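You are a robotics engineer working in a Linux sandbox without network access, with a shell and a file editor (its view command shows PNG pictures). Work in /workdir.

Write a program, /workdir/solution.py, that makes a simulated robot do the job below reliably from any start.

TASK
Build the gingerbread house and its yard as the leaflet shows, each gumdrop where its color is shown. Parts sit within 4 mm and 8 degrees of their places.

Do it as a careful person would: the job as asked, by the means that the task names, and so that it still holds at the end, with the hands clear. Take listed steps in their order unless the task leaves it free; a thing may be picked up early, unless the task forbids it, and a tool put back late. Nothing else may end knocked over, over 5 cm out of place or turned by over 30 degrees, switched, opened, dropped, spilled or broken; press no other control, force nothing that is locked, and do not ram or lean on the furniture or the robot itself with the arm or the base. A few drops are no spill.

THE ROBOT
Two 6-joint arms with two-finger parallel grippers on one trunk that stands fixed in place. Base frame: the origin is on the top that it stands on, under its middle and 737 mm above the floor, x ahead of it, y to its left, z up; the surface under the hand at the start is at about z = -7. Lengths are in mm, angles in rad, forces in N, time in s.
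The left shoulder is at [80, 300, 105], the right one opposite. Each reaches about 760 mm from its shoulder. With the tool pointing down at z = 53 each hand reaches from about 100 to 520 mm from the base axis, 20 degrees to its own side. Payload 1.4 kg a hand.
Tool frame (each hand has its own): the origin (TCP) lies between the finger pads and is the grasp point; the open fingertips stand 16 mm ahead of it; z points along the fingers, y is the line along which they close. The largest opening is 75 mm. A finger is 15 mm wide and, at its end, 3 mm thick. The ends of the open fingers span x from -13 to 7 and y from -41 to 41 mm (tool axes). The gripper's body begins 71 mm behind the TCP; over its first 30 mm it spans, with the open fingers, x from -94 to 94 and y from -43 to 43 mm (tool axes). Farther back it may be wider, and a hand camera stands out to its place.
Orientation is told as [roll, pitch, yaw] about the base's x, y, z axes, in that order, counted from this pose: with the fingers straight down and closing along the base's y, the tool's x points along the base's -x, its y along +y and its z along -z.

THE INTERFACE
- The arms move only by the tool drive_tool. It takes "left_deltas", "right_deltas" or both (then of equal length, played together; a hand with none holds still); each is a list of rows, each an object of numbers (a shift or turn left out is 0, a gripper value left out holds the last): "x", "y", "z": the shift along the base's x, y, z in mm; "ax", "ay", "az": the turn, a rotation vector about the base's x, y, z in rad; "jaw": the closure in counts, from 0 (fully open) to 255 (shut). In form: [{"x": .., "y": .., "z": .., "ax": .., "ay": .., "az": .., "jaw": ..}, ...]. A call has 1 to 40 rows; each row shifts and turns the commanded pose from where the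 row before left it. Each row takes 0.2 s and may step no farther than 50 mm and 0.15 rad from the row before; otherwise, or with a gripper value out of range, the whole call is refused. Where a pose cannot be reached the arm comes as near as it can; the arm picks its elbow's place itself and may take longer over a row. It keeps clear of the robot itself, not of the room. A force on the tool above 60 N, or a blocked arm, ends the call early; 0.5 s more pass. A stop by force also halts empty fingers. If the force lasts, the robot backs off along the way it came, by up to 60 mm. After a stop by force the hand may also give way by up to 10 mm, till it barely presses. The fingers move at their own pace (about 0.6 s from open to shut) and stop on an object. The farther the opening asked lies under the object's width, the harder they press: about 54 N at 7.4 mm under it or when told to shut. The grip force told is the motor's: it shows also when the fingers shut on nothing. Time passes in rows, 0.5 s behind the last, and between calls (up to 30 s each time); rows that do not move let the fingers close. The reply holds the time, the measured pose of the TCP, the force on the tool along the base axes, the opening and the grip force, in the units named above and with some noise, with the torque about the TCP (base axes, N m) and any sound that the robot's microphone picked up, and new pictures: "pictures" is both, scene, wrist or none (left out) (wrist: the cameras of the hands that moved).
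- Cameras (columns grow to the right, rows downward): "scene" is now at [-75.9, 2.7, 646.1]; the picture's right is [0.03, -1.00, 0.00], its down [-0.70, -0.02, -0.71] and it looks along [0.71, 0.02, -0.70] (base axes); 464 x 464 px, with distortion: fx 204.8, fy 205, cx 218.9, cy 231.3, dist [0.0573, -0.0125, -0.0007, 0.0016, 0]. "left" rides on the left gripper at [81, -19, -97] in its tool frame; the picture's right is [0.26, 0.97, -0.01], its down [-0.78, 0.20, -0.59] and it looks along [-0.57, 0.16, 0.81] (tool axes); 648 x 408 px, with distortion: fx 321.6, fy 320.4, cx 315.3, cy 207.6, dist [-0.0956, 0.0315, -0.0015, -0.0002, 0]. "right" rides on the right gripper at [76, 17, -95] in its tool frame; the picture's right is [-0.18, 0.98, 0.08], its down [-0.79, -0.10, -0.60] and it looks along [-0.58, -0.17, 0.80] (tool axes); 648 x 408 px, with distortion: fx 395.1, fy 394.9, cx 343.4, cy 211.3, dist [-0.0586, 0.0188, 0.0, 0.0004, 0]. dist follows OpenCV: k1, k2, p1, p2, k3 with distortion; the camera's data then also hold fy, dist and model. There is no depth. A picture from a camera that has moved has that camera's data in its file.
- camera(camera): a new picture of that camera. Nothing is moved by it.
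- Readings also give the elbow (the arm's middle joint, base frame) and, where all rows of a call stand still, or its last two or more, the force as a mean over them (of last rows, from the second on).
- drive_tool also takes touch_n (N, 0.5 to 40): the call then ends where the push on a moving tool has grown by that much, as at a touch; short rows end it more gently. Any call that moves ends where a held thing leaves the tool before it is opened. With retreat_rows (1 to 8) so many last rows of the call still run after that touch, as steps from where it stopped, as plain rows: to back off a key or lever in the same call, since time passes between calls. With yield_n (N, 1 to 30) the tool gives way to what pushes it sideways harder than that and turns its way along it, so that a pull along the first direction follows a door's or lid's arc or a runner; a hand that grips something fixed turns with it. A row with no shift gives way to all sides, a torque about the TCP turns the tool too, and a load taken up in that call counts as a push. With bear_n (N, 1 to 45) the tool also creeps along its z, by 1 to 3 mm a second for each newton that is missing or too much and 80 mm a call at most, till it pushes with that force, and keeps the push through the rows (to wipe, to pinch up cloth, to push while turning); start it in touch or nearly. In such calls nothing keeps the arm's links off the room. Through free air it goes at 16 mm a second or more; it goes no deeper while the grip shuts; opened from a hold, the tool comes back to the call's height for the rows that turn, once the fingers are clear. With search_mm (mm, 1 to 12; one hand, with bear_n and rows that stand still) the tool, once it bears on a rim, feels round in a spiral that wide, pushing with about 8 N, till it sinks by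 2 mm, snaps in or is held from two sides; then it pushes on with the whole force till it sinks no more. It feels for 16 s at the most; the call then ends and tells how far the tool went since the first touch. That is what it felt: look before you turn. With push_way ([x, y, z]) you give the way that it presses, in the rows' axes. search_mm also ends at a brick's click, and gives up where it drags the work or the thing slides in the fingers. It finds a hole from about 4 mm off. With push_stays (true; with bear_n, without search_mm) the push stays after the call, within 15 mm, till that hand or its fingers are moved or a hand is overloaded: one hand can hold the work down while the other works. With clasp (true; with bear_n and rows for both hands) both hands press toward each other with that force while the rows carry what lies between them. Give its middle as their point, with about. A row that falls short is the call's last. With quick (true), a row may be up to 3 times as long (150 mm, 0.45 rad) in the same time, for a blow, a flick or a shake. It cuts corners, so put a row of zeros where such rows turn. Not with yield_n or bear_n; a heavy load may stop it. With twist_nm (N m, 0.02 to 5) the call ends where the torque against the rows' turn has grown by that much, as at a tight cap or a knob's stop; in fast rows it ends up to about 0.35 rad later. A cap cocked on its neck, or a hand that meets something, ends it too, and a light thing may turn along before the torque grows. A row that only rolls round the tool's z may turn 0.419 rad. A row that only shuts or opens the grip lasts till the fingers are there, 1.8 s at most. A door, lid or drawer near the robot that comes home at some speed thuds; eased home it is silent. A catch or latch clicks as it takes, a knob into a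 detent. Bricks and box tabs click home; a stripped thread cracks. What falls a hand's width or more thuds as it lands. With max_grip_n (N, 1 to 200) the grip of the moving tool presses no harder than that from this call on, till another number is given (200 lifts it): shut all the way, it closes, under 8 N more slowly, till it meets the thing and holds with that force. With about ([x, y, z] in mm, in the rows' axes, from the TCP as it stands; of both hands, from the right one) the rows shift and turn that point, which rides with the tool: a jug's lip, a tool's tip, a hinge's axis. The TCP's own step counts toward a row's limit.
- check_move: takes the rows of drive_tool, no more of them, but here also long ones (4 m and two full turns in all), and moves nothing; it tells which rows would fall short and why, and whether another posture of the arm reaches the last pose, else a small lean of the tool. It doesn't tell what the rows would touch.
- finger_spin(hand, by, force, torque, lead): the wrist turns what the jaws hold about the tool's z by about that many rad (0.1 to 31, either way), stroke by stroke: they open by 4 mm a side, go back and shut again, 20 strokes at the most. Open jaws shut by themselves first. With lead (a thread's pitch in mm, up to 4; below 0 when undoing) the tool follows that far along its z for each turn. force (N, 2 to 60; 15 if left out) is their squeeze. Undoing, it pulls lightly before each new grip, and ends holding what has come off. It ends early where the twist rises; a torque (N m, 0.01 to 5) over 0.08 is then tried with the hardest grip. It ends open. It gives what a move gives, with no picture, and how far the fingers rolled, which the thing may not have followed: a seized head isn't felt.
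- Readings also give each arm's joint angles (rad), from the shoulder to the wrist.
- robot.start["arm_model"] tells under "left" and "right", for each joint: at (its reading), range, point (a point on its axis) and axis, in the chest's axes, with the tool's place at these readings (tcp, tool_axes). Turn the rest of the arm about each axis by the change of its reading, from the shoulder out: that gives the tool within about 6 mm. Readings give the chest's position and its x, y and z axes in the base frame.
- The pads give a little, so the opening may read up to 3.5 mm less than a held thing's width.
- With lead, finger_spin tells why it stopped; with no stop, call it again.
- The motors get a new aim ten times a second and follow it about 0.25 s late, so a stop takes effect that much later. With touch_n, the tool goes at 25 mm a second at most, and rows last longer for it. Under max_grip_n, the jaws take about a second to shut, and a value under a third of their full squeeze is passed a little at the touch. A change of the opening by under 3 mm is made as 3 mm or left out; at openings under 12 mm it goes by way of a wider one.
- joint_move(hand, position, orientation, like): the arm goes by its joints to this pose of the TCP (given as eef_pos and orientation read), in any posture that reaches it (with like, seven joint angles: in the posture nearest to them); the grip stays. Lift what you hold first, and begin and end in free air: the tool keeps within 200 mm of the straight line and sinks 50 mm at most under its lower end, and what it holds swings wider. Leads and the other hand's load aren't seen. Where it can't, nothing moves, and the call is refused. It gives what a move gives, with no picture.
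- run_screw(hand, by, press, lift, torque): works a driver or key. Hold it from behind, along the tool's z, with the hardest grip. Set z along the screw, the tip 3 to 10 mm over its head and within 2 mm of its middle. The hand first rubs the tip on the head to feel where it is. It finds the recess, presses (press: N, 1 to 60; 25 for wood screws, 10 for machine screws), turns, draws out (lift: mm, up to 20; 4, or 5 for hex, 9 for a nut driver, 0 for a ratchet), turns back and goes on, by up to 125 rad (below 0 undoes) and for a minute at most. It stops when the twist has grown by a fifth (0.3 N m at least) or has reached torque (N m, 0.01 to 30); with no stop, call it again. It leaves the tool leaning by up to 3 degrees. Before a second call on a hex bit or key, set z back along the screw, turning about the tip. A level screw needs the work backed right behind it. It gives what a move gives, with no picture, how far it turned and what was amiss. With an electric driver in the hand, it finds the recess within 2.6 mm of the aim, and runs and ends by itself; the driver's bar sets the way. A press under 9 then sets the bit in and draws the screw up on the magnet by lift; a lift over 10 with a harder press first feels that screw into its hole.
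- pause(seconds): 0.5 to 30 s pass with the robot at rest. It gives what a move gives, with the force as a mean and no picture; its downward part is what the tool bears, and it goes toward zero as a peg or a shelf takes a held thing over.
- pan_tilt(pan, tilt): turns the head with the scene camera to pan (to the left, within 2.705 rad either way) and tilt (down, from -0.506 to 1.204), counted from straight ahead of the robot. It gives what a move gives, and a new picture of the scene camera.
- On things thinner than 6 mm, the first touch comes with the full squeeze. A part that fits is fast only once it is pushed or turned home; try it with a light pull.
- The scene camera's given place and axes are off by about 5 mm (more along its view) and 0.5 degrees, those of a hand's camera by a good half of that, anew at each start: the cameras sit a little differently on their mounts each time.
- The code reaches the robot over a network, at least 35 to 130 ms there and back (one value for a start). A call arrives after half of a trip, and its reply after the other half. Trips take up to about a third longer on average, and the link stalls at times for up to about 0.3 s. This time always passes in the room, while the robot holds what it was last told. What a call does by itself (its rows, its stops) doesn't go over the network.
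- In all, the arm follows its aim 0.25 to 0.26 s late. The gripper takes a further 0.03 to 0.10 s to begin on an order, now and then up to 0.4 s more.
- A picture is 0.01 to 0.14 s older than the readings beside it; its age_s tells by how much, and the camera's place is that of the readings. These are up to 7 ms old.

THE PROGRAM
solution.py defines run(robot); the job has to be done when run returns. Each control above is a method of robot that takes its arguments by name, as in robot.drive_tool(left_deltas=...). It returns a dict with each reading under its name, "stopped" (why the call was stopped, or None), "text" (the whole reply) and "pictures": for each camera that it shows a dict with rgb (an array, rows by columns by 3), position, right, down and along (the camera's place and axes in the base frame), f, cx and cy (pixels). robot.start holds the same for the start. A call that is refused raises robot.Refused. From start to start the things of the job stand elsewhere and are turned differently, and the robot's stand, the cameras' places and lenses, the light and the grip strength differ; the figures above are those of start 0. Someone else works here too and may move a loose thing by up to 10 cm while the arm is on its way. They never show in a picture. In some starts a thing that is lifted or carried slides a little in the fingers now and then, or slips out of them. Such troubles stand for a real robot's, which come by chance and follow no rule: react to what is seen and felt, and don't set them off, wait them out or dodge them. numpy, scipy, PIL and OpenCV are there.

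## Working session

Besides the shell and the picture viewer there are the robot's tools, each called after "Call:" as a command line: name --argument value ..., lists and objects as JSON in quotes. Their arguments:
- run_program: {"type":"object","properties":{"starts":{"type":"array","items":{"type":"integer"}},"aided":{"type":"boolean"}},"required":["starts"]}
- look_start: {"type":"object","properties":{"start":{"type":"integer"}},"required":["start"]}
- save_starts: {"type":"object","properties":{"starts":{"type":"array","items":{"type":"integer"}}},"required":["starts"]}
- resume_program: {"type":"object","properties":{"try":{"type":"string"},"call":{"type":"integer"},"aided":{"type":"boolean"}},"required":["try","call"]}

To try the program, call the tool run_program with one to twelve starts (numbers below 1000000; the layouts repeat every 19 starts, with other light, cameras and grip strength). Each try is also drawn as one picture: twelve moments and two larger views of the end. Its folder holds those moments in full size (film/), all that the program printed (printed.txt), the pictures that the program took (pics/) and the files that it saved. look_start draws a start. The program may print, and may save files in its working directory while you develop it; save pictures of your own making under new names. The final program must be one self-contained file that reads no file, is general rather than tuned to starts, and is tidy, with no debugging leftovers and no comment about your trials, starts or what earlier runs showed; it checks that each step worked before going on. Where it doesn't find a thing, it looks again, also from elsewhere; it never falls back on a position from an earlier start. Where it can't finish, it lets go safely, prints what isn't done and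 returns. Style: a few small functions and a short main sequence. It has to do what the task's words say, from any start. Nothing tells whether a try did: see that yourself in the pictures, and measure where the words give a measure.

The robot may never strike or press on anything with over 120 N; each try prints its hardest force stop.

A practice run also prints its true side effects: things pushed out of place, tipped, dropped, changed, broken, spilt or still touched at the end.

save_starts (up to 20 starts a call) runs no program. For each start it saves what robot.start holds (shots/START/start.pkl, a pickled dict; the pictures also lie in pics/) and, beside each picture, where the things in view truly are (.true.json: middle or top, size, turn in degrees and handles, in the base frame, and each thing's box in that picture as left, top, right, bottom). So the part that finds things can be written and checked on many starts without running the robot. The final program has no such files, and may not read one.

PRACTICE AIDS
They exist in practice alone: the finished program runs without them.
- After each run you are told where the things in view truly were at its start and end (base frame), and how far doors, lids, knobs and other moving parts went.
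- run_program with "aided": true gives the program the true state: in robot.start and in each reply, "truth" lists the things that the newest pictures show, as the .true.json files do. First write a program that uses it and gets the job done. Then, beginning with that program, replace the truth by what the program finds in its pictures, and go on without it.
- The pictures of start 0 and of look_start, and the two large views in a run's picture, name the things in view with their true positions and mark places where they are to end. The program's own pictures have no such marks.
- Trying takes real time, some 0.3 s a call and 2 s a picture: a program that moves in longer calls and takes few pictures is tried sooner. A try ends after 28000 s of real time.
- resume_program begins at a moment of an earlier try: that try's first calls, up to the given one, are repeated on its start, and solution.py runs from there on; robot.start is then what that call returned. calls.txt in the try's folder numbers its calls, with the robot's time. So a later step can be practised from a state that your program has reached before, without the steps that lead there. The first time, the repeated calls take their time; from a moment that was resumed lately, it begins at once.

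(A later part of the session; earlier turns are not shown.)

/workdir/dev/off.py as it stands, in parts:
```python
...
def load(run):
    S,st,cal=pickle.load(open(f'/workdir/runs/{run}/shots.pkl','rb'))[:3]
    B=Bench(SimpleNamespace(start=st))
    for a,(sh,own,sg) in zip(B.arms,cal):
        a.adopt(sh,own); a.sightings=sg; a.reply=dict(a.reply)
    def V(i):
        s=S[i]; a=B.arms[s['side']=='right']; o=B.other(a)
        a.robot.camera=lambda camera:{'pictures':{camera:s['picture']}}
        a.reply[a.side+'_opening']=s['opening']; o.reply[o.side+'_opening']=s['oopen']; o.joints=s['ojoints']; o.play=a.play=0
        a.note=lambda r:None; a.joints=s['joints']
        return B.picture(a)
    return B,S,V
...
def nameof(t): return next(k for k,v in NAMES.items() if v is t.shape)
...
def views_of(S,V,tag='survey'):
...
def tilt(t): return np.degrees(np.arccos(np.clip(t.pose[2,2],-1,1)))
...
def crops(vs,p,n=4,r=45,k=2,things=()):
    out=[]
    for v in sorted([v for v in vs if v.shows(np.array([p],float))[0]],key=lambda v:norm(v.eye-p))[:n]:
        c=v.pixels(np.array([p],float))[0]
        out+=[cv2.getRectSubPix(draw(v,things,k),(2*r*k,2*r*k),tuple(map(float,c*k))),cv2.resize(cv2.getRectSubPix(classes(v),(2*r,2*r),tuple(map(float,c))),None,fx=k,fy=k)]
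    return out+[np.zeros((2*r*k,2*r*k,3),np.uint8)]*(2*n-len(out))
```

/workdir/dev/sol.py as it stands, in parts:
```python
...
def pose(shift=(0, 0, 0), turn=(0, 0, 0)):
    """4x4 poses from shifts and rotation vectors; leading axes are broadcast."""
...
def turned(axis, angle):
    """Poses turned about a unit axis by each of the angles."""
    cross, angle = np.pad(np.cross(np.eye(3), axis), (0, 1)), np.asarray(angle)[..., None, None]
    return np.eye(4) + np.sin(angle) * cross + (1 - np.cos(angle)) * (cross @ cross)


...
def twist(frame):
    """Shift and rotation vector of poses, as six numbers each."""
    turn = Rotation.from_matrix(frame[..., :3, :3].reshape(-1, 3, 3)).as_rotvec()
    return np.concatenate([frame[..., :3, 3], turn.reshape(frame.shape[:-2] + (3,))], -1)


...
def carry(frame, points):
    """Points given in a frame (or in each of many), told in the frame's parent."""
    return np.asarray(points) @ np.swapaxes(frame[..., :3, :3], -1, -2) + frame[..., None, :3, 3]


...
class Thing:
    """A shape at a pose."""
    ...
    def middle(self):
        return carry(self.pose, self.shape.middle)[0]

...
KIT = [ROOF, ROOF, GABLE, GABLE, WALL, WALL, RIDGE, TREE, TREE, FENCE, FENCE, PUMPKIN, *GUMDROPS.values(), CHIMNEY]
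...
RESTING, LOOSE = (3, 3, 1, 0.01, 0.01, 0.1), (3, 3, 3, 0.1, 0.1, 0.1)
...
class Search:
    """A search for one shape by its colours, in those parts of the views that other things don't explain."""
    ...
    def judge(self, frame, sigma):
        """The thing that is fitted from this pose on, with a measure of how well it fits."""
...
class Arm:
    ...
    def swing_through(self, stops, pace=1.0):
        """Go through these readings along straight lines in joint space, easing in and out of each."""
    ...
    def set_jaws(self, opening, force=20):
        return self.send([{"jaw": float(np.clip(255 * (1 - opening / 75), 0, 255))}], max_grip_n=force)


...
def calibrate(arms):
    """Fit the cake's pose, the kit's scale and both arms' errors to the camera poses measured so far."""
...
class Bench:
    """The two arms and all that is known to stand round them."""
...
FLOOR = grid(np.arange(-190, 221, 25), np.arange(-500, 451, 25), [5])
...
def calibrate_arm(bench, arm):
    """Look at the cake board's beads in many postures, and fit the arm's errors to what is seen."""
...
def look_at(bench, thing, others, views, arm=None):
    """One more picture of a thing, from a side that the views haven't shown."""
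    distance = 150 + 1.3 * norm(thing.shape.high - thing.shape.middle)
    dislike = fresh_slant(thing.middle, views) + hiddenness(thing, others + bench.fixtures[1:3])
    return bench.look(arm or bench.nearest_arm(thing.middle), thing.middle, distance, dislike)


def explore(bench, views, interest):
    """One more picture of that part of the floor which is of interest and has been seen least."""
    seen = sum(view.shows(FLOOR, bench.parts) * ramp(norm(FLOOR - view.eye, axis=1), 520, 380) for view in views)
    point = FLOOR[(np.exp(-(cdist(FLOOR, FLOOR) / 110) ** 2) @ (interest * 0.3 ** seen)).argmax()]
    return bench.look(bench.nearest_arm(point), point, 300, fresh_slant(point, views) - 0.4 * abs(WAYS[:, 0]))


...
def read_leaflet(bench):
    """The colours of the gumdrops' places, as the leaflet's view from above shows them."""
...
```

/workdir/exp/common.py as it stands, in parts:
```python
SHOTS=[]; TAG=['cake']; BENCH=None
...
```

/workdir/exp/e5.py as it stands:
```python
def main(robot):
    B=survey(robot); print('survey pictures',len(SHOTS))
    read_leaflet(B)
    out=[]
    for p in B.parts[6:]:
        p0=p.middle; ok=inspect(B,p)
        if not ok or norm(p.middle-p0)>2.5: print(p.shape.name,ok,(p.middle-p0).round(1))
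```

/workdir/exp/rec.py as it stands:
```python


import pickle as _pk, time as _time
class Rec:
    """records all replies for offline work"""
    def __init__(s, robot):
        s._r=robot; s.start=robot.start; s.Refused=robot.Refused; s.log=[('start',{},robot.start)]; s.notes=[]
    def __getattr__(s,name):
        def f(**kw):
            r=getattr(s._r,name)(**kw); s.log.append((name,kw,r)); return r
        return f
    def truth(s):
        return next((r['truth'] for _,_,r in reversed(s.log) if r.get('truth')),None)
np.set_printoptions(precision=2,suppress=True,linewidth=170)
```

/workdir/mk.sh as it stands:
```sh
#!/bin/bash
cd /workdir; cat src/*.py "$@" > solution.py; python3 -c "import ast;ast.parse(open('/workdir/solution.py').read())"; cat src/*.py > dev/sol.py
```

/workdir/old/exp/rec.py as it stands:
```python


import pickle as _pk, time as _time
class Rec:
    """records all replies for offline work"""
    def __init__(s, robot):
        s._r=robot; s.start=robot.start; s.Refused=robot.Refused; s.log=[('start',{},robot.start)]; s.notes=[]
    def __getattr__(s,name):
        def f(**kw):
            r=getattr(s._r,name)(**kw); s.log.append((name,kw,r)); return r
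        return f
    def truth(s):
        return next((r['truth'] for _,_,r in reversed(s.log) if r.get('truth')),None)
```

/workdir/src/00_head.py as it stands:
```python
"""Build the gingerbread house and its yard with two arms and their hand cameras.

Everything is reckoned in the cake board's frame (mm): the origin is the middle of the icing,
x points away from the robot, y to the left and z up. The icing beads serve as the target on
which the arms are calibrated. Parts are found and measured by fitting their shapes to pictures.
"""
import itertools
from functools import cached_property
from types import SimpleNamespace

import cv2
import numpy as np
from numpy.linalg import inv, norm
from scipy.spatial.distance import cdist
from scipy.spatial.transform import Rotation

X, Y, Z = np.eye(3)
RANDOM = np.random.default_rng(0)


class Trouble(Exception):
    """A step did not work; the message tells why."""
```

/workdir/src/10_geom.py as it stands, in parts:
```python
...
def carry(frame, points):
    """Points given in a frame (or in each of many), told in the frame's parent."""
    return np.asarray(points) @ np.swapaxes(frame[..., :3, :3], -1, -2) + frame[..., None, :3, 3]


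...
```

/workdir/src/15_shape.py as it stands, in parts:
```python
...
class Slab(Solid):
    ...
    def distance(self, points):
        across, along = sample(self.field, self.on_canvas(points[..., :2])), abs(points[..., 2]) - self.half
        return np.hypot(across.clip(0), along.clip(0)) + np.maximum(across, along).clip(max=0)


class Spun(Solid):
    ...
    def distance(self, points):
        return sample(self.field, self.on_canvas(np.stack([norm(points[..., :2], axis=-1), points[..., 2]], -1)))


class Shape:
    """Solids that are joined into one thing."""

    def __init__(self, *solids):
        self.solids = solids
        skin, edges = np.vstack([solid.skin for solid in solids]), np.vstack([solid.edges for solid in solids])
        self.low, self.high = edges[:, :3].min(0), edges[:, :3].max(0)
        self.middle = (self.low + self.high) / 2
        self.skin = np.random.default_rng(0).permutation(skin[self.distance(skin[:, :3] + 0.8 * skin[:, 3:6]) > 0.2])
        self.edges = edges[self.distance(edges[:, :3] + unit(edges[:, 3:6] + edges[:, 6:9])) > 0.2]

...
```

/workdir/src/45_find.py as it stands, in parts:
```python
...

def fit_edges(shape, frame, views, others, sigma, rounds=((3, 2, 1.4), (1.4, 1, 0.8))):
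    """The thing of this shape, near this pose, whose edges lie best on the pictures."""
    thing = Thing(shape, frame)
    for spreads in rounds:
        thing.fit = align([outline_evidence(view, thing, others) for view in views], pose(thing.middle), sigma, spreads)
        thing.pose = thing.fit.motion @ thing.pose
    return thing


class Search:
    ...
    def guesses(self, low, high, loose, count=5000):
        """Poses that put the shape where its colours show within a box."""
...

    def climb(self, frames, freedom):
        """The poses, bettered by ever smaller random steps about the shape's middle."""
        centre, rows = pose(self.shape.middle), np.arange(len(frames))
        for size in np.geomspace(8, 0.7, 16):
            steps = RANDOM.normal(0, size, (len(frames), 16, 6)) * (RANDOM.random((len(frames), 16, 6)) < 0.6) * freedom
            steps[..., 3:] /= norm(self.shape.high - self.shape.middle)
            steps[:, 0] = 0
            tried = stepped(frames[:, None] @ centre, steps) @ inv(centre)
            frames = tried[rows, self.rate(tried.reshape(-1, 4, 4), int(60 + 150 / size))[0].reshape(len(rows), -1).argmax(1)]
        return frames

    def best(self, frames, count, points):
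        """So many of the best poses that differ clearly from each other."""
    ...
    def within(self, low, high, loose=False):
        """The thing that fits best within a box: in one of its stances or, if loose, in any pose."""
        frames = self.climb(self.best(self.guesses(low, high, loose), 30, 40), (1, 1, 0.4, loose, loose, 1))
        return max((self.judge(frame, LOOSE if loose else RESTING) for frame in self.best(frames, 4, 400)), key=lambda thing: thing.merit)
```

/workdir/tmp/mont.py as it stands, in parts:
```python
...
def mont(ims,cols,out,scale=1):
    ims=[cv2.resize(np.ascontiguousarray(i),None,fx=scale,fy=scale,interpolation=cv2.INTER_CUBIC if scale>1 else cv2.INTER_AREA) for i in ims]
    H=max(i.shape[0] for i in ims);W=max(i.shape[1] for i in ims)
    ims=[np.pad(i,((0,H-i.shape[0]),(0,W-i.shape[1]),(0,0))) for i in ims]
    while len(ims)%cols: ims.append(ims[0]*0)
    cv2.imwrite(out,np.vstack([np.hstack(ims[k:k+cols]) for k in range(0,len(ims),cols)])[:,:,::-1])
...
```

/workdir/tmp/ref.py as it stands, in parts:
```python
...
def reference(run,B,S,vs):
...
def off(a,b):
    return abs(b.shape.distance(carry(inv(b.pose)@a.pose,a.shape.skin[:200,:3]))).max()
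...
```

View /workdir/tmp/a.png

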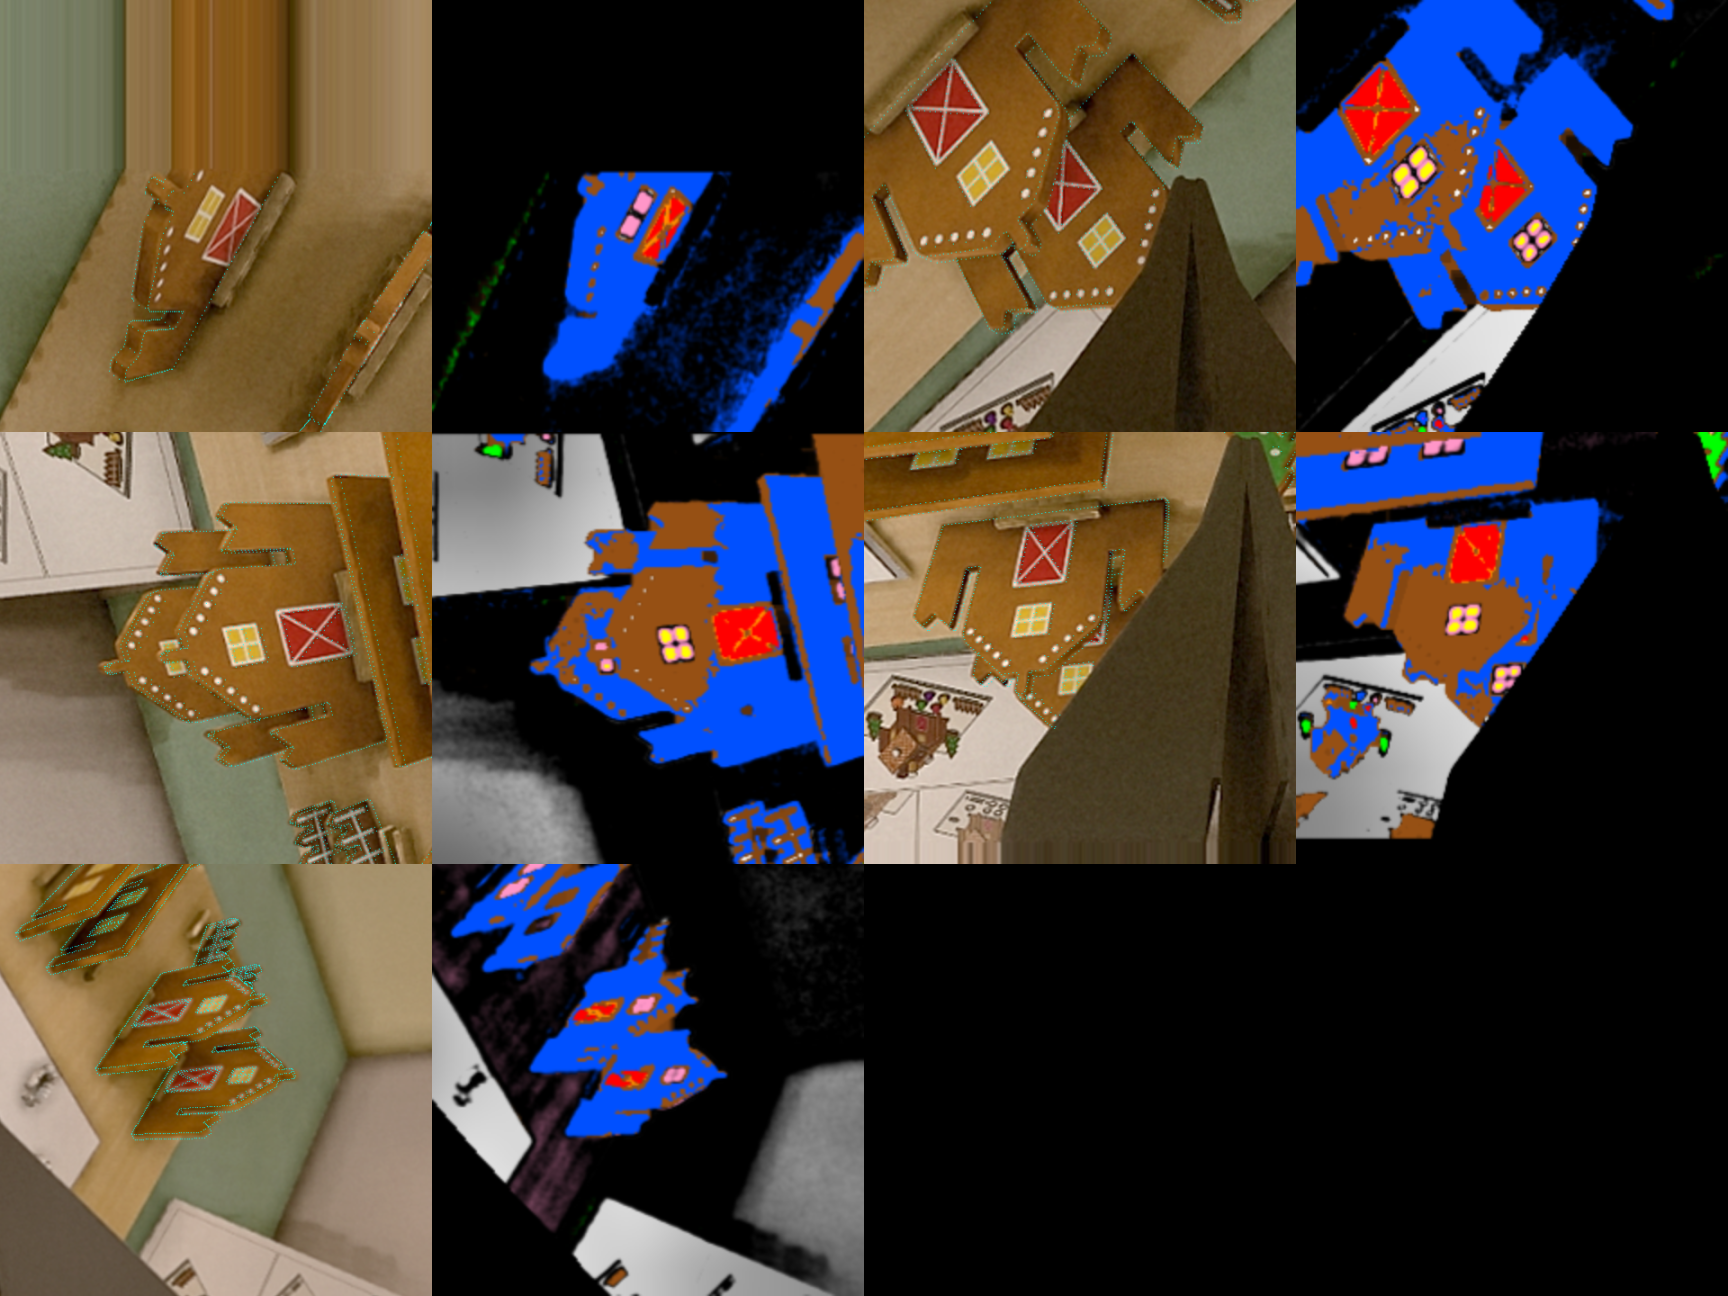

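```bash
cd /workdir && python3 - <<'E'
p='/workdir/src/15_shape.py'; s=open(p).read()
s=s.replace('''        self.skin = np.random.default_rng(0).permutation(skin[self.distance(skin[:, :3] + 0.8 * skin[:, 3:6]) > 0.2])
''','''        skin = skin[self.distance(skin[:, :3] + 0.8 * skin[:, 3:6]) > 0.2]
        self.skin = skin[np.argsort(RANDOM.random(len(skin)) * (3 + KDTree(edges[:, :3]).query(skin[:, :3])[0]))]
''')
s=s.replace('''"""Solids that are joined into one thing."""''','''"""Solids that are joined into one thing. Its skin is shuffled, with points near edges rather first."""''')
open(p,'w').write(s)
p='/workdir/src/00_head.py'; s=open(p).read()
s=s.replace("from scipy.spatial.distance","from scipy.spatial import KDTree\nfrom scipy.spatial.distance")
open(p,'w').write(s)
p='/workdir/src/45_find.py'; s=open(p).read()
s=s.replace("def climb(self, frames, freedom):","def climb(self, frames, loose, sizes, points):").replace("np.geomspace(8, 0.7, 16)","np.geomspace(*sizes)").replace("* freedom","* (1, 1, 0.4, loose, loose, 1)").replace("int(60 + 150 / size)","points")
s=s.replace('''        frames = self.climb(self.best(self.guesses(low, high, loose), 30, 40), (1, 1, 0.4, loose, loose, 1))
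''','''        points = int(1.5 * len(self.shape.skin) ** 0.5)
        frames = self.climb(self.best(self.guesses(low, high, loose), 30, points // 2), loose, (9, 3, 7), points)
        frames = self.climb(self.best(frames, 6, 4 * points), loose, (5, 0.7, 12), 4 * points)
''')
s=s.replace("rounds=((3, 2, 1.4), (1.4, 1, 0.8))","rounds=((5, 3, 2), (2, 1.4), (1, 0.8))")
open(p,'w').write(s)
E
./mk.sh exp/rec.py exp/common.py exp/e5.py
export OMP_NUM_THREADS=1; python3 tmp/ref.py 3 013_start0 013_start22 013_start6 & python3 tmp/ref.py 3 013_start9 013_start36 013_start8; wait; python3 -m cProfile -s tottime tmp/ref.py 1 013_start0 | head -24
```

```text
013_start9 0.63s 1/51 gable e28 q0.32 m0.44
013_start36 0.63s 6/51 FALSE pumpkin e5 q0.50 m0.68; FALSE yellow gumdrop e4 q0.55 m0.66; fence e14 q0.35 m0.10; fence e21 q0.29 m0.15; fence e22 q0.30 m0.14; fence e22 q0.31 m0.15
013_start8 0.66s 2/51 FALSE pumpkin e5 q0.53 m0.48; gable e14 q0.27 m0.45
013_start0 0.64s 1/51 FALSE ridge e6 q0.46 m0.65
013_start22 0.62s 1/51 chimney e9 q0.32 m0.23
013_start6 0.68s 7/51 FALSE pumpkin e5 q0.41 m0.37; FALSE pumpkin e5 q0.43 m0.37; FALSE pumpkin e5 q0.44 m0.33; FALSE red gumdrop e5 q0.53 m0.34; FALSE red gumdrop e7 q0.52 m0.32; FALSE ridge e11 q0.47 m0.58; fence e27 q0.30 m0.20
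013_start0 0.69s 1/17 FALSE ridge e6 q0.46 m0.65
         4135894 function calls (4121230 primitive calls) in 13.163 seconds

   Ordered by: internal time

   ncalls  tottime  percall  cumtime  percall filename:lineno(function)
    38718    4.565    0.000    4.612    0.000 sol.py:69(carry)
   153833    1.260    0.000    1.260    0.000 {method 'reduce' of 'numpy.ufunc' objects}
    13991    1.150    0.000    1.150    0.000 {remap}
    16706    0.724    0.000    0.945    0.000 sol.py:433(pixels)
      437    0.458    0.001    4.670    0.011 sol.py:741(rate)
      189    0.254    0.001    0.516    0.003 sol.py:644(align)
       51    0.206    0.004    0.505    0.010 sol.py:704(ground)
      272    0.205    0.001    0.615    0.002 sol.py:453(unexplained)
    49150    0.200    0.000    0.440    0.000 _linalg.py:557(inv)
    14560    0.183    0.000    0.826    0.000 sol.py:287(hides)
       17    0.170    0.010    1.291    0.076 sol.py:753(guesses)
    50579    0.165    0.000    0.419    0.000 _linalg.py:2623(norm)
      756    0.163    0.000    0.779    0.001 sol.py:623(edge_evidence)
    33629    0.144    0.000    0.144    0.000 _methods.py:98(_clip)
     7264    0.129    0.000    1.146    0.000 sol.py:737(clues_at)
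    10919    0.129    0.000    0.136    0.000 shape_base.py:380(stack)
     2176    0.114    0.000    0.114    0.000 {dilate}
    13940    0.104    0.000    1.185    0.000 sol.py:83(sample)
```

```bash
cd /workdir && OMP_NUM_THREADS=1 python3 - <<'E'
import numpy as np,timeit
F=np.random.rand(4,4)
for sh in ((3,),(200,3),(16,200,3),(5000,3),(48,250,3),(3,48,250,3)):
    P=np.random.rand(*sh)
    f1=lambda:P@np.swapaxes(F[...,:3,:3],-1,-2)+F[...,None,:3,3]
    f2=lambda:P@np.swapaxes(F[...,:3,:3],-1,-2).copy()+F[...,None,:3,3]
    print(sh,[round(timeit.timeit(f,number=200)/200*1e6) for f in (f1,f2)])
F=np.random.rand(500,4,4)
for sh in ((3,),(1,3),(200,3),(500,1,3)):
    P=np.random.rand(*sh)
    print(sh,[round(timeit.timeit(f,number=20)/20*1e6) for f in (f1,f2)])
E
sed -i 's/return np.asarray(points) @ np.swapaxes(frame\[..., :3, :3\], -1, -2) +/return np.asarray(points) @ np.swapaxes(frame[..., :3, :3], -1, -2).copy() +/' src/10_geom.py; ./mk.sh exp/rec.py exp/common.py exp/e5.py;  OMP_NUM_THREADS=1 python3 -m cProfile -s tottime tmp/ref.py 1 013_start0 | head -10
```

```text
(3,) [3, 3]
(200, 3) [4, 4]
(16, 200, 3) [22, 13]
(5000, 3) [32, 19]
(48, 250, 3) [154, 143]
(3, 48, 250, 3) [485, 466]
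(3,) [1850, 1699]
(1, 3) [19, 23]
(200, 3) [670, 408]
(500, 1, 3) [20, 23]
013_start0 0.78s 1/17 FALSE ridge e6 q0.46 m0.65
         4174611 function calls (4159948 primitive calls) in 14.686 seconds

   Ordered by: internal time

   ncalls  tottime  percall  cumtime  percall filename:lineno(function)
    38718    5.480    0.000    5.546    0.000 sol.py:69(carry)
   153833    1.308    0.000    1.308    0.000 {method 'reduce' of 'numpy.ufunc' objects}
    13991    1.285    0.000    1.285    0.000 {remap}
    16706    0.772    0.000    1.003    0.000 sol.py:433(pixels)
```

Call:
run_program --starts '[39,40,42,43]' --aided true

```text
start 39: the program crashed; ended at 390 s after 121 calls; force stops 0; side effects: none; picture: runs/015_start39/film.png
truly, at the start (base frame, mm): gingerbread gable middle [362.0, 262.0, 58.0], turned 89.0 degrees; gingerbread wall middle [203.0, 265.0, 36.0], turned 86.0 degrees; gingerbread fence middle [365.0, 402.0, 19.0], turned 87.0 degrees; gingerbread roof middle [222.0, -194.0, 21.0], turned 82.0 degrees; gingerbread gable middle [411.0, 241.0, 58.0], turned 84.0 degrees; gingerbread wall middle [293.0, 264.0, 36.0], turned 89.0 degrees; gingerbread fence middle [434.0, 382.0, 19.0], turned 89.0 degrees; gingerbread roof middle [301.0, -223.0, 21.0], turned 89.0 degrees; chocolate ridge middle [400.0, -203.0, 16.0], turned -129.0 degrees; wafer chimney middle [463.0, -243.0, 24.0], turned -76.0 degrees; green gumdrop middle [462.0, -337.0, 12.0], turned 150.0 degrees; yellow gumdrop middle [153.0, -206.0, 12.0], turned 3.0 degrees; purple gumdrop middle [276.0, -380.0, 12.0], turned -44.0 degrees; marzipan pumpkin middle [403.0, -407.0, 16.0], turned 63.0 degrees; pastry work board middle [318.0, 24.0, 3.0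], turned -91.0 degrees; iced cake board middle [283.0, 25.0, 11.0], turned -91.0 degrees
truly, at the end (base frame, mm): gingerbread gable middle [362.0, 262.0, 58.0], turned 89.0 degrees; gingerbread wall middle [203.0, 265.0, 36.0], turned 86.0 degrees; gingerbread fence middle [365.0, 402.0, 19.0], turned 87.0 degrees; gingerbread tree middle [212.0, 405.0, 39.0], turned 86.0 degrees; gingerbread roof middle [222.0, -194.0, 21.0], turned 82.0 degrees; gingerbread gable middle [411.0, 241.0, 58.0], turned 84.0 degrees; gingerbread wall middle [293.0, 264.0, 36.0], turned 89.0 degrees; gingerbread fence middle [434.0, 382.0, 19.0], turned 89.0 degrees; gingerbread tree middle [281.0, 418.0, 39.0], turned 93.0 degrees; gingerbread roof middle [301.0, -223.0, 21.0], turned 89.0 degrees; chocolate ridge middle [400.0, -203.0, 16.0], turned -129.0 degrees; wafer chimney middle [463.0, -243.0, 24.0], turned -76.0 degrees; red gumdrop middle [187.0, -361.0, 12.0], turned 45.0 degrees; green gumdrop middle [462.0, -337.0, 12.0], turned 150.0 degrees; yellow gumdrop middle [153.0, -206.0, 12.0], turned 3.0 degrees; purple gumdrop middle [276.0, -380.0, 12.0], turned -44.0 degrees
calls 122 pictures 48 cpu 36
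Traceback (most recent call last):
  File "solution.py", line 1299, in run
    try: main(robot)
         ~~~~^^^^^^^
  File "solution.py", line 1310, in main
    B=survey(robot); print('survey pictures',len(SHOTS))
  File "solution.py", line 1257, in survey
    find_parts(bench, np.ones(len(FLOOR)), 12)
    ~~~~~~~~~~^^^^^^^^^^^^^^^^^^^^^^^^^^^^^^^^
  File "solution.py", line 1281, in g
    try: return f(*a,**k)
                ~^^^^^^^^
  File "solution.py", line 1200, in find_parts
    raise Trouble("can't find the " + ", ".join(thing.shape.name for thing in doubtful))
<run_path>.Trouble: can't find the chimney

start 40: the program ran to its end; ended at 385 s after 137 calls; force stops 0; side effects: none; picture: runs/015_start40/film.png
truly, at the start (base frame, mm): gingerbread gable middle [391.0, 214.0, 61.0], turned 94.0 degrees; gingerbread wall middle [276.0, 208.0, 39.0], turned 84.0 degrees; gingerbread fence middle [360.0, 370.0, 22.0], turned 87.0 degrees; gingerbread tree middle [222.0, 358.0, 41.0], turned 97.0 degrees; gingerbread roof middle [268.0, -263.0, 24.0], turned 76.0 degrees; gingerbread gable middle [444.0, 224.0, 61.0], turned 98.0 degrees; gingerbread wall middle [320.0, 227.0, 39.0], turned 93.0 degrees; gingerbread fence middle [438.0, 376.0, 22.0], turned 93.0 degrees; gingerbread tree middle [291.0, 350.0, 41.0], turned 75.0 degrees; gingerbread roof middle [367.0, -259.0, 24.0], turned 99.0 degrees; chocolate ridge middle [454.0, -236.0, 19.0], turned -87.0 degrees; wafer chimney middle [481.0, -382.0, 27.0], turned -117.0 degrees; red gumdrop middle [493.0, -420.0, 15.0], turned 36.0 degrees; purple gumdrop middle [504.0, -258.0, 15.0], turned 19.0 degrees; marzipan pumpkin middle [242.0, -338.0, 19.0], turned 169.0 degrees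; iced cake board middle [328.0, -10.0, 14.0], turned -87.0 degrees
truly, at the end (base frame, mm): gingerbread gable middle [391.0, 214.0, 61.0], turned 94.0 degrees; gingerbread wall middle [276.0, 208.0, 39.0], turned 84.0 degrees; gingerbread fence middle [360.0, 370.0, 22.0], turned 87.0 degrees; gingerbread tree middle [222.0, 358.0, 41.0], turned 97.0 degrees; gingerbread roof middle [268.0, -263.0, 24.0], turned 76.0 degrees; gingerbread gable middle [444.0, 224.0, 61.0], turned 98.0 degrees; gingerbread wall middle [320.0, 227.0, 39.0], turned 93.0 degrees; gingerbread fence middle [438.0, 376.0, 22.0], turned 93.0 degrees; gingerbread tree middle [291.0, 350.0, 41.0], turned 75.0 degrees; gingerbread roof middle [367.0, -259.0, 24.0], turned 99.0 degrees; chocolate ridge middle [454.0, -236.0, 19.0], turned -87.0 degrees; wafer chimney middle [481.0, -382.0, 27.0], turned -117.0 degrees; red gumdrop middle [493.0, -420.0, 15.0], turned 36.0 degrees; purple gumdrop middle [504.0, -258.0, 15.0], turned 19.0 degrees; marzipan pumpkin middle [242.0, -338.0, 19.0], turned 169.0 degrees; gingerbread house leaflet middle [633.0, 6.0, 118.0], turned -87.0 degrees
survey pictures 34
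leaflet (3, 5, 4, 6) 38.85087 14.730305
green gumdrop True [10.9 16.1 24.2]
chimney False [0. 0. 0.]
calls 138 pictures 58 cpu 34

start 42: the program crashed; ended at 421 s after 135 calls; force stops 0; side effects: none; picture: runs/015_start42/film.png
truly, at the start (base frame, mm): gingerbread gable middle [410.0, 227.0, 53.0], turned 84.0 degrees; gingerbread wall middle [293.0, 235.0, 32.0], turned 85.0 degrees; gingerbread fence middle [425.0, 357.0, 16.0], turned 84.0 degrees; gingerbread tree middle [311.0, 376.0, 35.0], turned 90.0 degrees; gingerbread roof middle [213.0, -199.0, 19.0], turned -95.0 degrees; gingerbread gable middle [454.0, 214.0, 53.0], turned 84.0 degrees; gingerbread wall middle [361.0, 226.0, 32.0], turned 75.0 degrees; gingerbread fence middle [475.0, 330.0, 16.0], turned 88.0 degrees; gingerbread tree middle [345.0, 363.0, 35.0], turned 80.0 degrees; gingerbread roof middle [321.0, -193.0, 19.0], turned 84.0 degrees; chocolate ridge middle [391.0, -202.0, 14.0], turned 79.0 degrees; wafer chimney middle [438.0, -91.0, 22.0], turned -164.0 degrees; red gumdrop middle [280.0, -388.0, 10.0], turned 19.0 degrees; green gumdrop middle [368.0, -426.0, -1.0], turned -42.0 degrees; yellow gumdrop middle [449.0, -202.0, 10.0], turned 110.0 degrees; purple gumdrop middle [344.0, -376.0, 10.0], turned -57.0 degrees
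truly, at the end (base frame, mm): gingerbread gable middle [410.0, 227.0, 53.0], turned 84.0 degrees; gingerbread wall middle [293.0, 235.0, 32.0], turned 85.0 degrees; gingerbread fence middle [425.0, 357.0, 16.0], turned 84.0 degrees; gingerbread tree middle [311.0, 376.0, 35.0], turned 90.0 degrees; gingerbread roof middle [213.0, -199.0, 19.0], turned -95.0 degrees; gingerbread gable middle [454.0, 214.0, 53.0], turned 84.0 degrees; gingerbread wall middle [361.0, 226.0, 32.0], turned 75.0 degrees; gingerbread fence middle [475.0, 330.0, 16.0], turned 88.0 degrees; gingerbread tree middle [345.0, 363.0, 35.0], turned 80.0 degrees; gingerbread roof middle [321.0, -193.0, 19.0], turned 84.0 degrees; chocolate ridge middle [391.0, -202.0, 14.0], turned 79.0 degrees; wafer chimney middle [438.0, -91.0, 22.0], turned -164.0 degrees; red gumdrop middle [280.0, -388.0, 10.0], turned 19.0 degrees; green gumdrop middle [368.0, -426.0, -1.0], turned -42.0 degrees; yellow gumdrop middle [449.0, -202.0, 10.0], turned 110.0 degrees; purple gumdrop middle [344.0, -376.0, 10.0], turned -57.0 degrees
calls 136 pictures 55 cpu 52
Traceback (most recent call last):
  File "solution.py", line 1299, in run
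    try: main(robot)
         ~~~~^^^^^^^
  File "solution.py", line 1310, in main
    B=survey(robot); print('survey pictures',len(SHOTS))
  File "solution.py", line 1257, in survey
    find_parts(bench, np.ones(len(FLOOR)), 12)
    ~~~~~~~~~~^^^^^^^^^^^^^^^^^^^^^^^^^^^^^^^^
  File "solution.py", line 1281, in g
    try: return f(*a,**k)
                ~^^^^^^^^
  File "solution.py", line 1200, in find_parts
    raise Trouble("can't find the " + ", ".join(thing.shape.name for thing in doubtful))
<run_path>.Trouble: can't find the pumpkin

start 43: the program ran to its end; ended at 396 s after 140 calls; force stops 0; side effects: none; picture: runs/015_start43/film.png
truly, at the start (base frame, mm): gingerbread gable middle [410.0, 200.0, 62.0], turned 93.0 degrees; gingerbread wall middle [279.0, 193.0, 41.0], turned 93.0 degrees; gingerbread fence middle [401.0, 345.0, 25.0], turned 95.0 degrees; gingerbread tree middle [293.0, 324.0, 44.0], turned -99.0 degrees; gingerbread roof middle [303.0, -260.0, 27.0], turned -85.0 degrees; gingerbread gable middle [462.0, 199.0, 62.0], turned 96.0 degrees; gingerbread wall middle [345.0, 196.0, 41.0], turned 93.0 degrees; gingerbread fence middle [453.0, 332.0, 25.0], turned 98.0 degrees; gingerbread tree middle [337.0, 327.0, 44.0], turned 93.0 degrees; gingerbread roof middle [380.0, -262.0, 27.0], turned 98.0 degrees; chocolate ridge middle [478.0, -243.0, 23.0], turned 87.0 degrees; wafer chimney middle [511.0, -288.0, 30.0], turned -120.0 degrees; green gumdrop middle [306.0, -462.0, 6.0], turned 11.0 degrees; yellow gumdrop middle [541.0, -103.0, 19.0], turned 178.0 degrees; purple gumdrop middle [501.0, -169.0, 19.0], turned -57.0 degrees; marzipan pumpkin middle [439.0, -344.0, 23.0], turned -20.0 degrees
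truly, at the end (base frame, mm): gingerbread gable middle [410.0, 200.0, 62.0], turned 93.0 degrees; gingerbread wall middle [279.0, 193.0, 41.0], turned 93.0 degrees; gingerbread fence middle [401.0, 345.0, 25.0], turned 95.0 degrees; gingerbread tree middle [293.0, 324.0, 44.0], turned -99.0 degrees; gingerbread roof middle [303.0, -260.0, 27.0], turned -85.0 degrees; gingerbread gable middle [462.0, 199.0, 62.0], turned 96.0 degrees; gingerbread wall middle [345.0, 196.0, 41.0], turned 93.0 degrees; gingerbread fence middle [453.0, 332.0, 25.0], turned 98.0 degrees; gingerbread tree middle [337.0, 327.0, 44.0], turned 93.0 degrees; gingerbread roof middle [380.0, -262.0, 27.0], turned 98.0 degrees; chocolate ridge middle [478.0, -243.0, 23.0], turned 87.0 degrees; wafer chimney middle [511.0, -288.0, 30.0], turned -120.0 degrees; red gumdrop middle [502.0, -420.0, 19.0], turned 34.0 degrees; green gumdrop middle [306.0, -462.0, 6.0], turned 11.0 degrees; marzipan pumpkin middle [439.0, -344.0, 23.0], turned -20.0 degrees; pastry work board middle [385.0, -26.0, 11.0], turned -87.0 degrees
survey pictures 35
leaflet (3, 5, 4, 6) 47.361454 17.375109
calls 141 pictures 58 cpu 34
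```

```bash
cd /workdir && sed -i 's/return np.asarray(points) @ np.swapaxes/return np.atleast_2d(points) @ np.swapaxes/' src/10_geom.py; ./mk.sh exp/rec.py exp/common.py exp/e5.py; python3 - <<'E'
p='/workdir/dev/off.py'; s=open(p).read()
s=s.replace('''    S,st,cal=pickle.load(open(f'/workdir/runs/{run}/shots.pkl','rb'))[:3]
''','''    D=pickle.load(open(f'/workdir/runs/{run}/shots.pkl','rb')); S,st,cal=D[:3]
''').replace('''    def V(i):
''','''    if len(D)>3:
        for a,c in zip(B.arms,D[3]): a.cast,a.wood_hue=c
        B.parts=parts_of(D[4])
    B.D=D
    def V(i):
''')
s+='''
def parts_of(L): return [Thing(next(k for k in KIT if k.name==n),p) for n,p in L]
'''
open(p,'w').write(s)
E
cat > tmp/t4.py <<'E'
import sys,time; sys.path.insert(0,'dev'); sys.path.insert(0,'tmp')
from ref import *
ims=[]
for run,names in (('015_start39',['chimney']),('015_start40',['chimney','green']),('015_start42',['pumpkin','chimney'])):
    B,S,V=load(run); vs=views_of(S,V); T=reference(run,B,S,vs)
    for t in T:
        f=[p for p in B.parts if p.shape is t.shape]; d=min([norm(p.middle-t.middle) for p in f],default=99)
        if d>4 or nameof(t) in names:
            x=Search(t.shape,vs,[o for o in T if o is not t]).judge(t.pose,RESTING)
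            print(run,nameof(t),t.middle,round(tilt(t)),x.fit.quality,x.match,[p.middle for p in f]); ims+=crops(vs,t.middle,r=50,k=2,things=B.parts)
mont(ims,8,'tmp/a.png',1)
E
OMP_NUM_THREADS=1 python3 tmp/t4.py
```

```text
015_start39 ridge [ 116.93 -218.97    6.41] 0 0.5519754283306593 0.5226277344843989 [array([ 120.83, -217.57,    1.59])]
015_start39 chimney [ 178.69 -255.48   13.73] 0 0.48370703144146576 -0.04814895547675081 []
015_start39 green [ 179.81 -347.71    2.23] 0 0.5850342809211788 0.8006602072008207 [array([ 179.93, -347.67,   -2.28])]
015_start39 yellow [-122.84 -226.26    1.9 ] 0 0.5281539224147892 0.6743833644662846 [array([-120.93, -232.64,   -6.08])]
015_start39 pumpkin [ 123.73 -416.31    6.04] 0 0.4575084647778981 0.7436750798542759 [array([ 136.65, -421.42,   -5.46])]
015_start39 tree [-75.95 366.84  26.86] 0 0.491436163085219 0.6014566478295208 [array([-10.29, 380.89,  27.18]), array([-79.57, 367.76,  30.17])]
015_start40 chimney [ 129.23 -368.41   13.93] 1 0.4262835809429505 0.2478247347302299 [array([ 129.07, -368.37,   13.99])]
015_start40 green [-109.83 -407.91    1.47] 0 0.49587746062082433 0.7422154617085367 [array([-109.46, -408.53,    3.56])]
015_start42 chimney [135.97 -92.22  12.87] 0 0.3475696731424656 0.23258829677320164 [array([135.96, -92.27,  12.89])]
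015_start42 pumpkin [ 149.92 -370.67    2.94] 0 0.3632757865422735 0.2967062964675439 []
```

View /workdir/tmp/a.png

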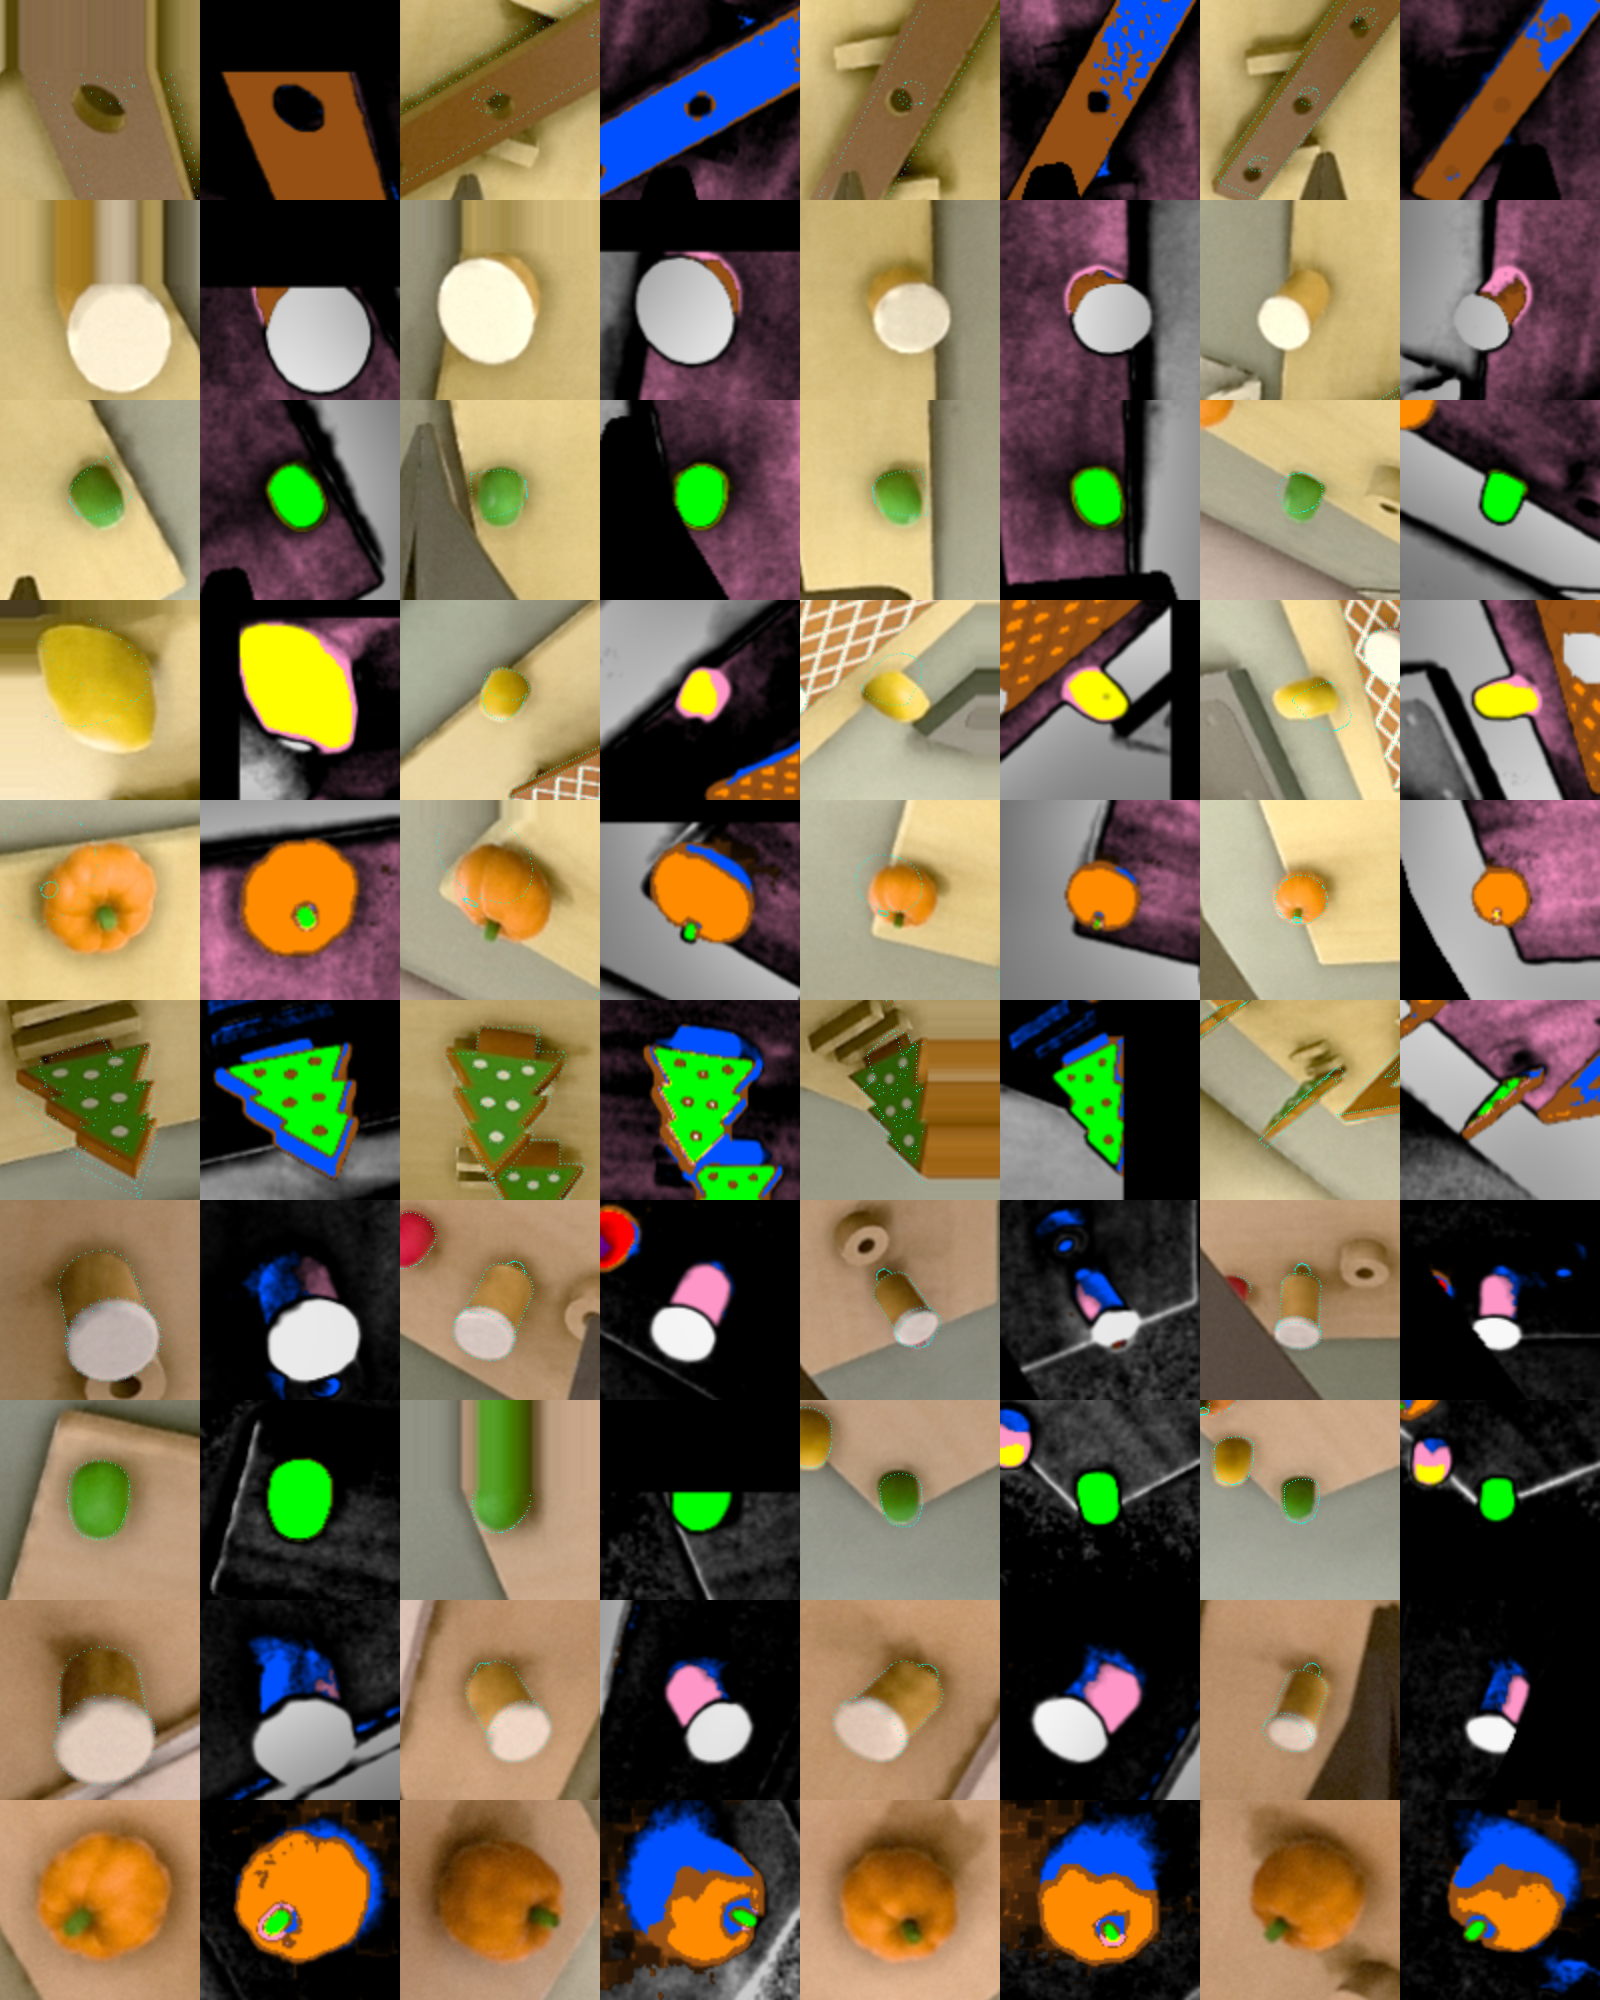

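```bash
cd /workdir && cat > exp/e6.py <<'E'
def main(robot):
    B=Bench(robot)
    for arm in B.arms:
        arm.swing_through([arm.joints + (0, -0.35, 0.1, -0.15, 0, 0), arm.parked]); arm.set_jaws(0)
    for arm in B.arms: calibrate_arm(B,arm)
    TAG[0]='survey'; views=[]
    for _ in range(14): views.append(explore(B,views,np.ones(len(FLOOR))))
    read_leaflet(B)
    T={(t['name'],tuple(t['centre'])):t for s in SHOTS for t in s['truth'] or []}.values()
    bs=[inv(x.base@inv(x.shoulder)) for x in B.arms]
    C=pose(np.mean([b[:3,3] for b in bs],0),Z*np.mean([np.arctan2(b[1,0],b[0,0]) for b in bs]))
    for t in T:
        k=next((k for k in KIT if t['name'].endswith(k.name)),None)
        if k: B.parts.append(Thing(k,pose(carry(inv(C),t['centre'])[0]*B.arms[0].per_mm,(np.radians(t['yaw'])-twist(C)[5]-np.pi/2*(t['size'][1]<7))*Z)@turned(X,np.radians(t['tilt']))@pose(-k.middle)))
    for p in sorted(B.parts,key=lambda p:p.middle[1]):
        TAG[0]='inspect '+p.shape.name; vs=[]
        for _ in range(2): vs.append(look_at(B,p,[o for o in B.parts if o is not p],vs)); SHOTS[-1]['at']=p.middle
    print([len(a.sightings) for a in B.arms],calibrate(B.arms).max())
E
./mk.sh exp/rec.py exp/common.py exp/e6.py
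```

```text
(no output)
```

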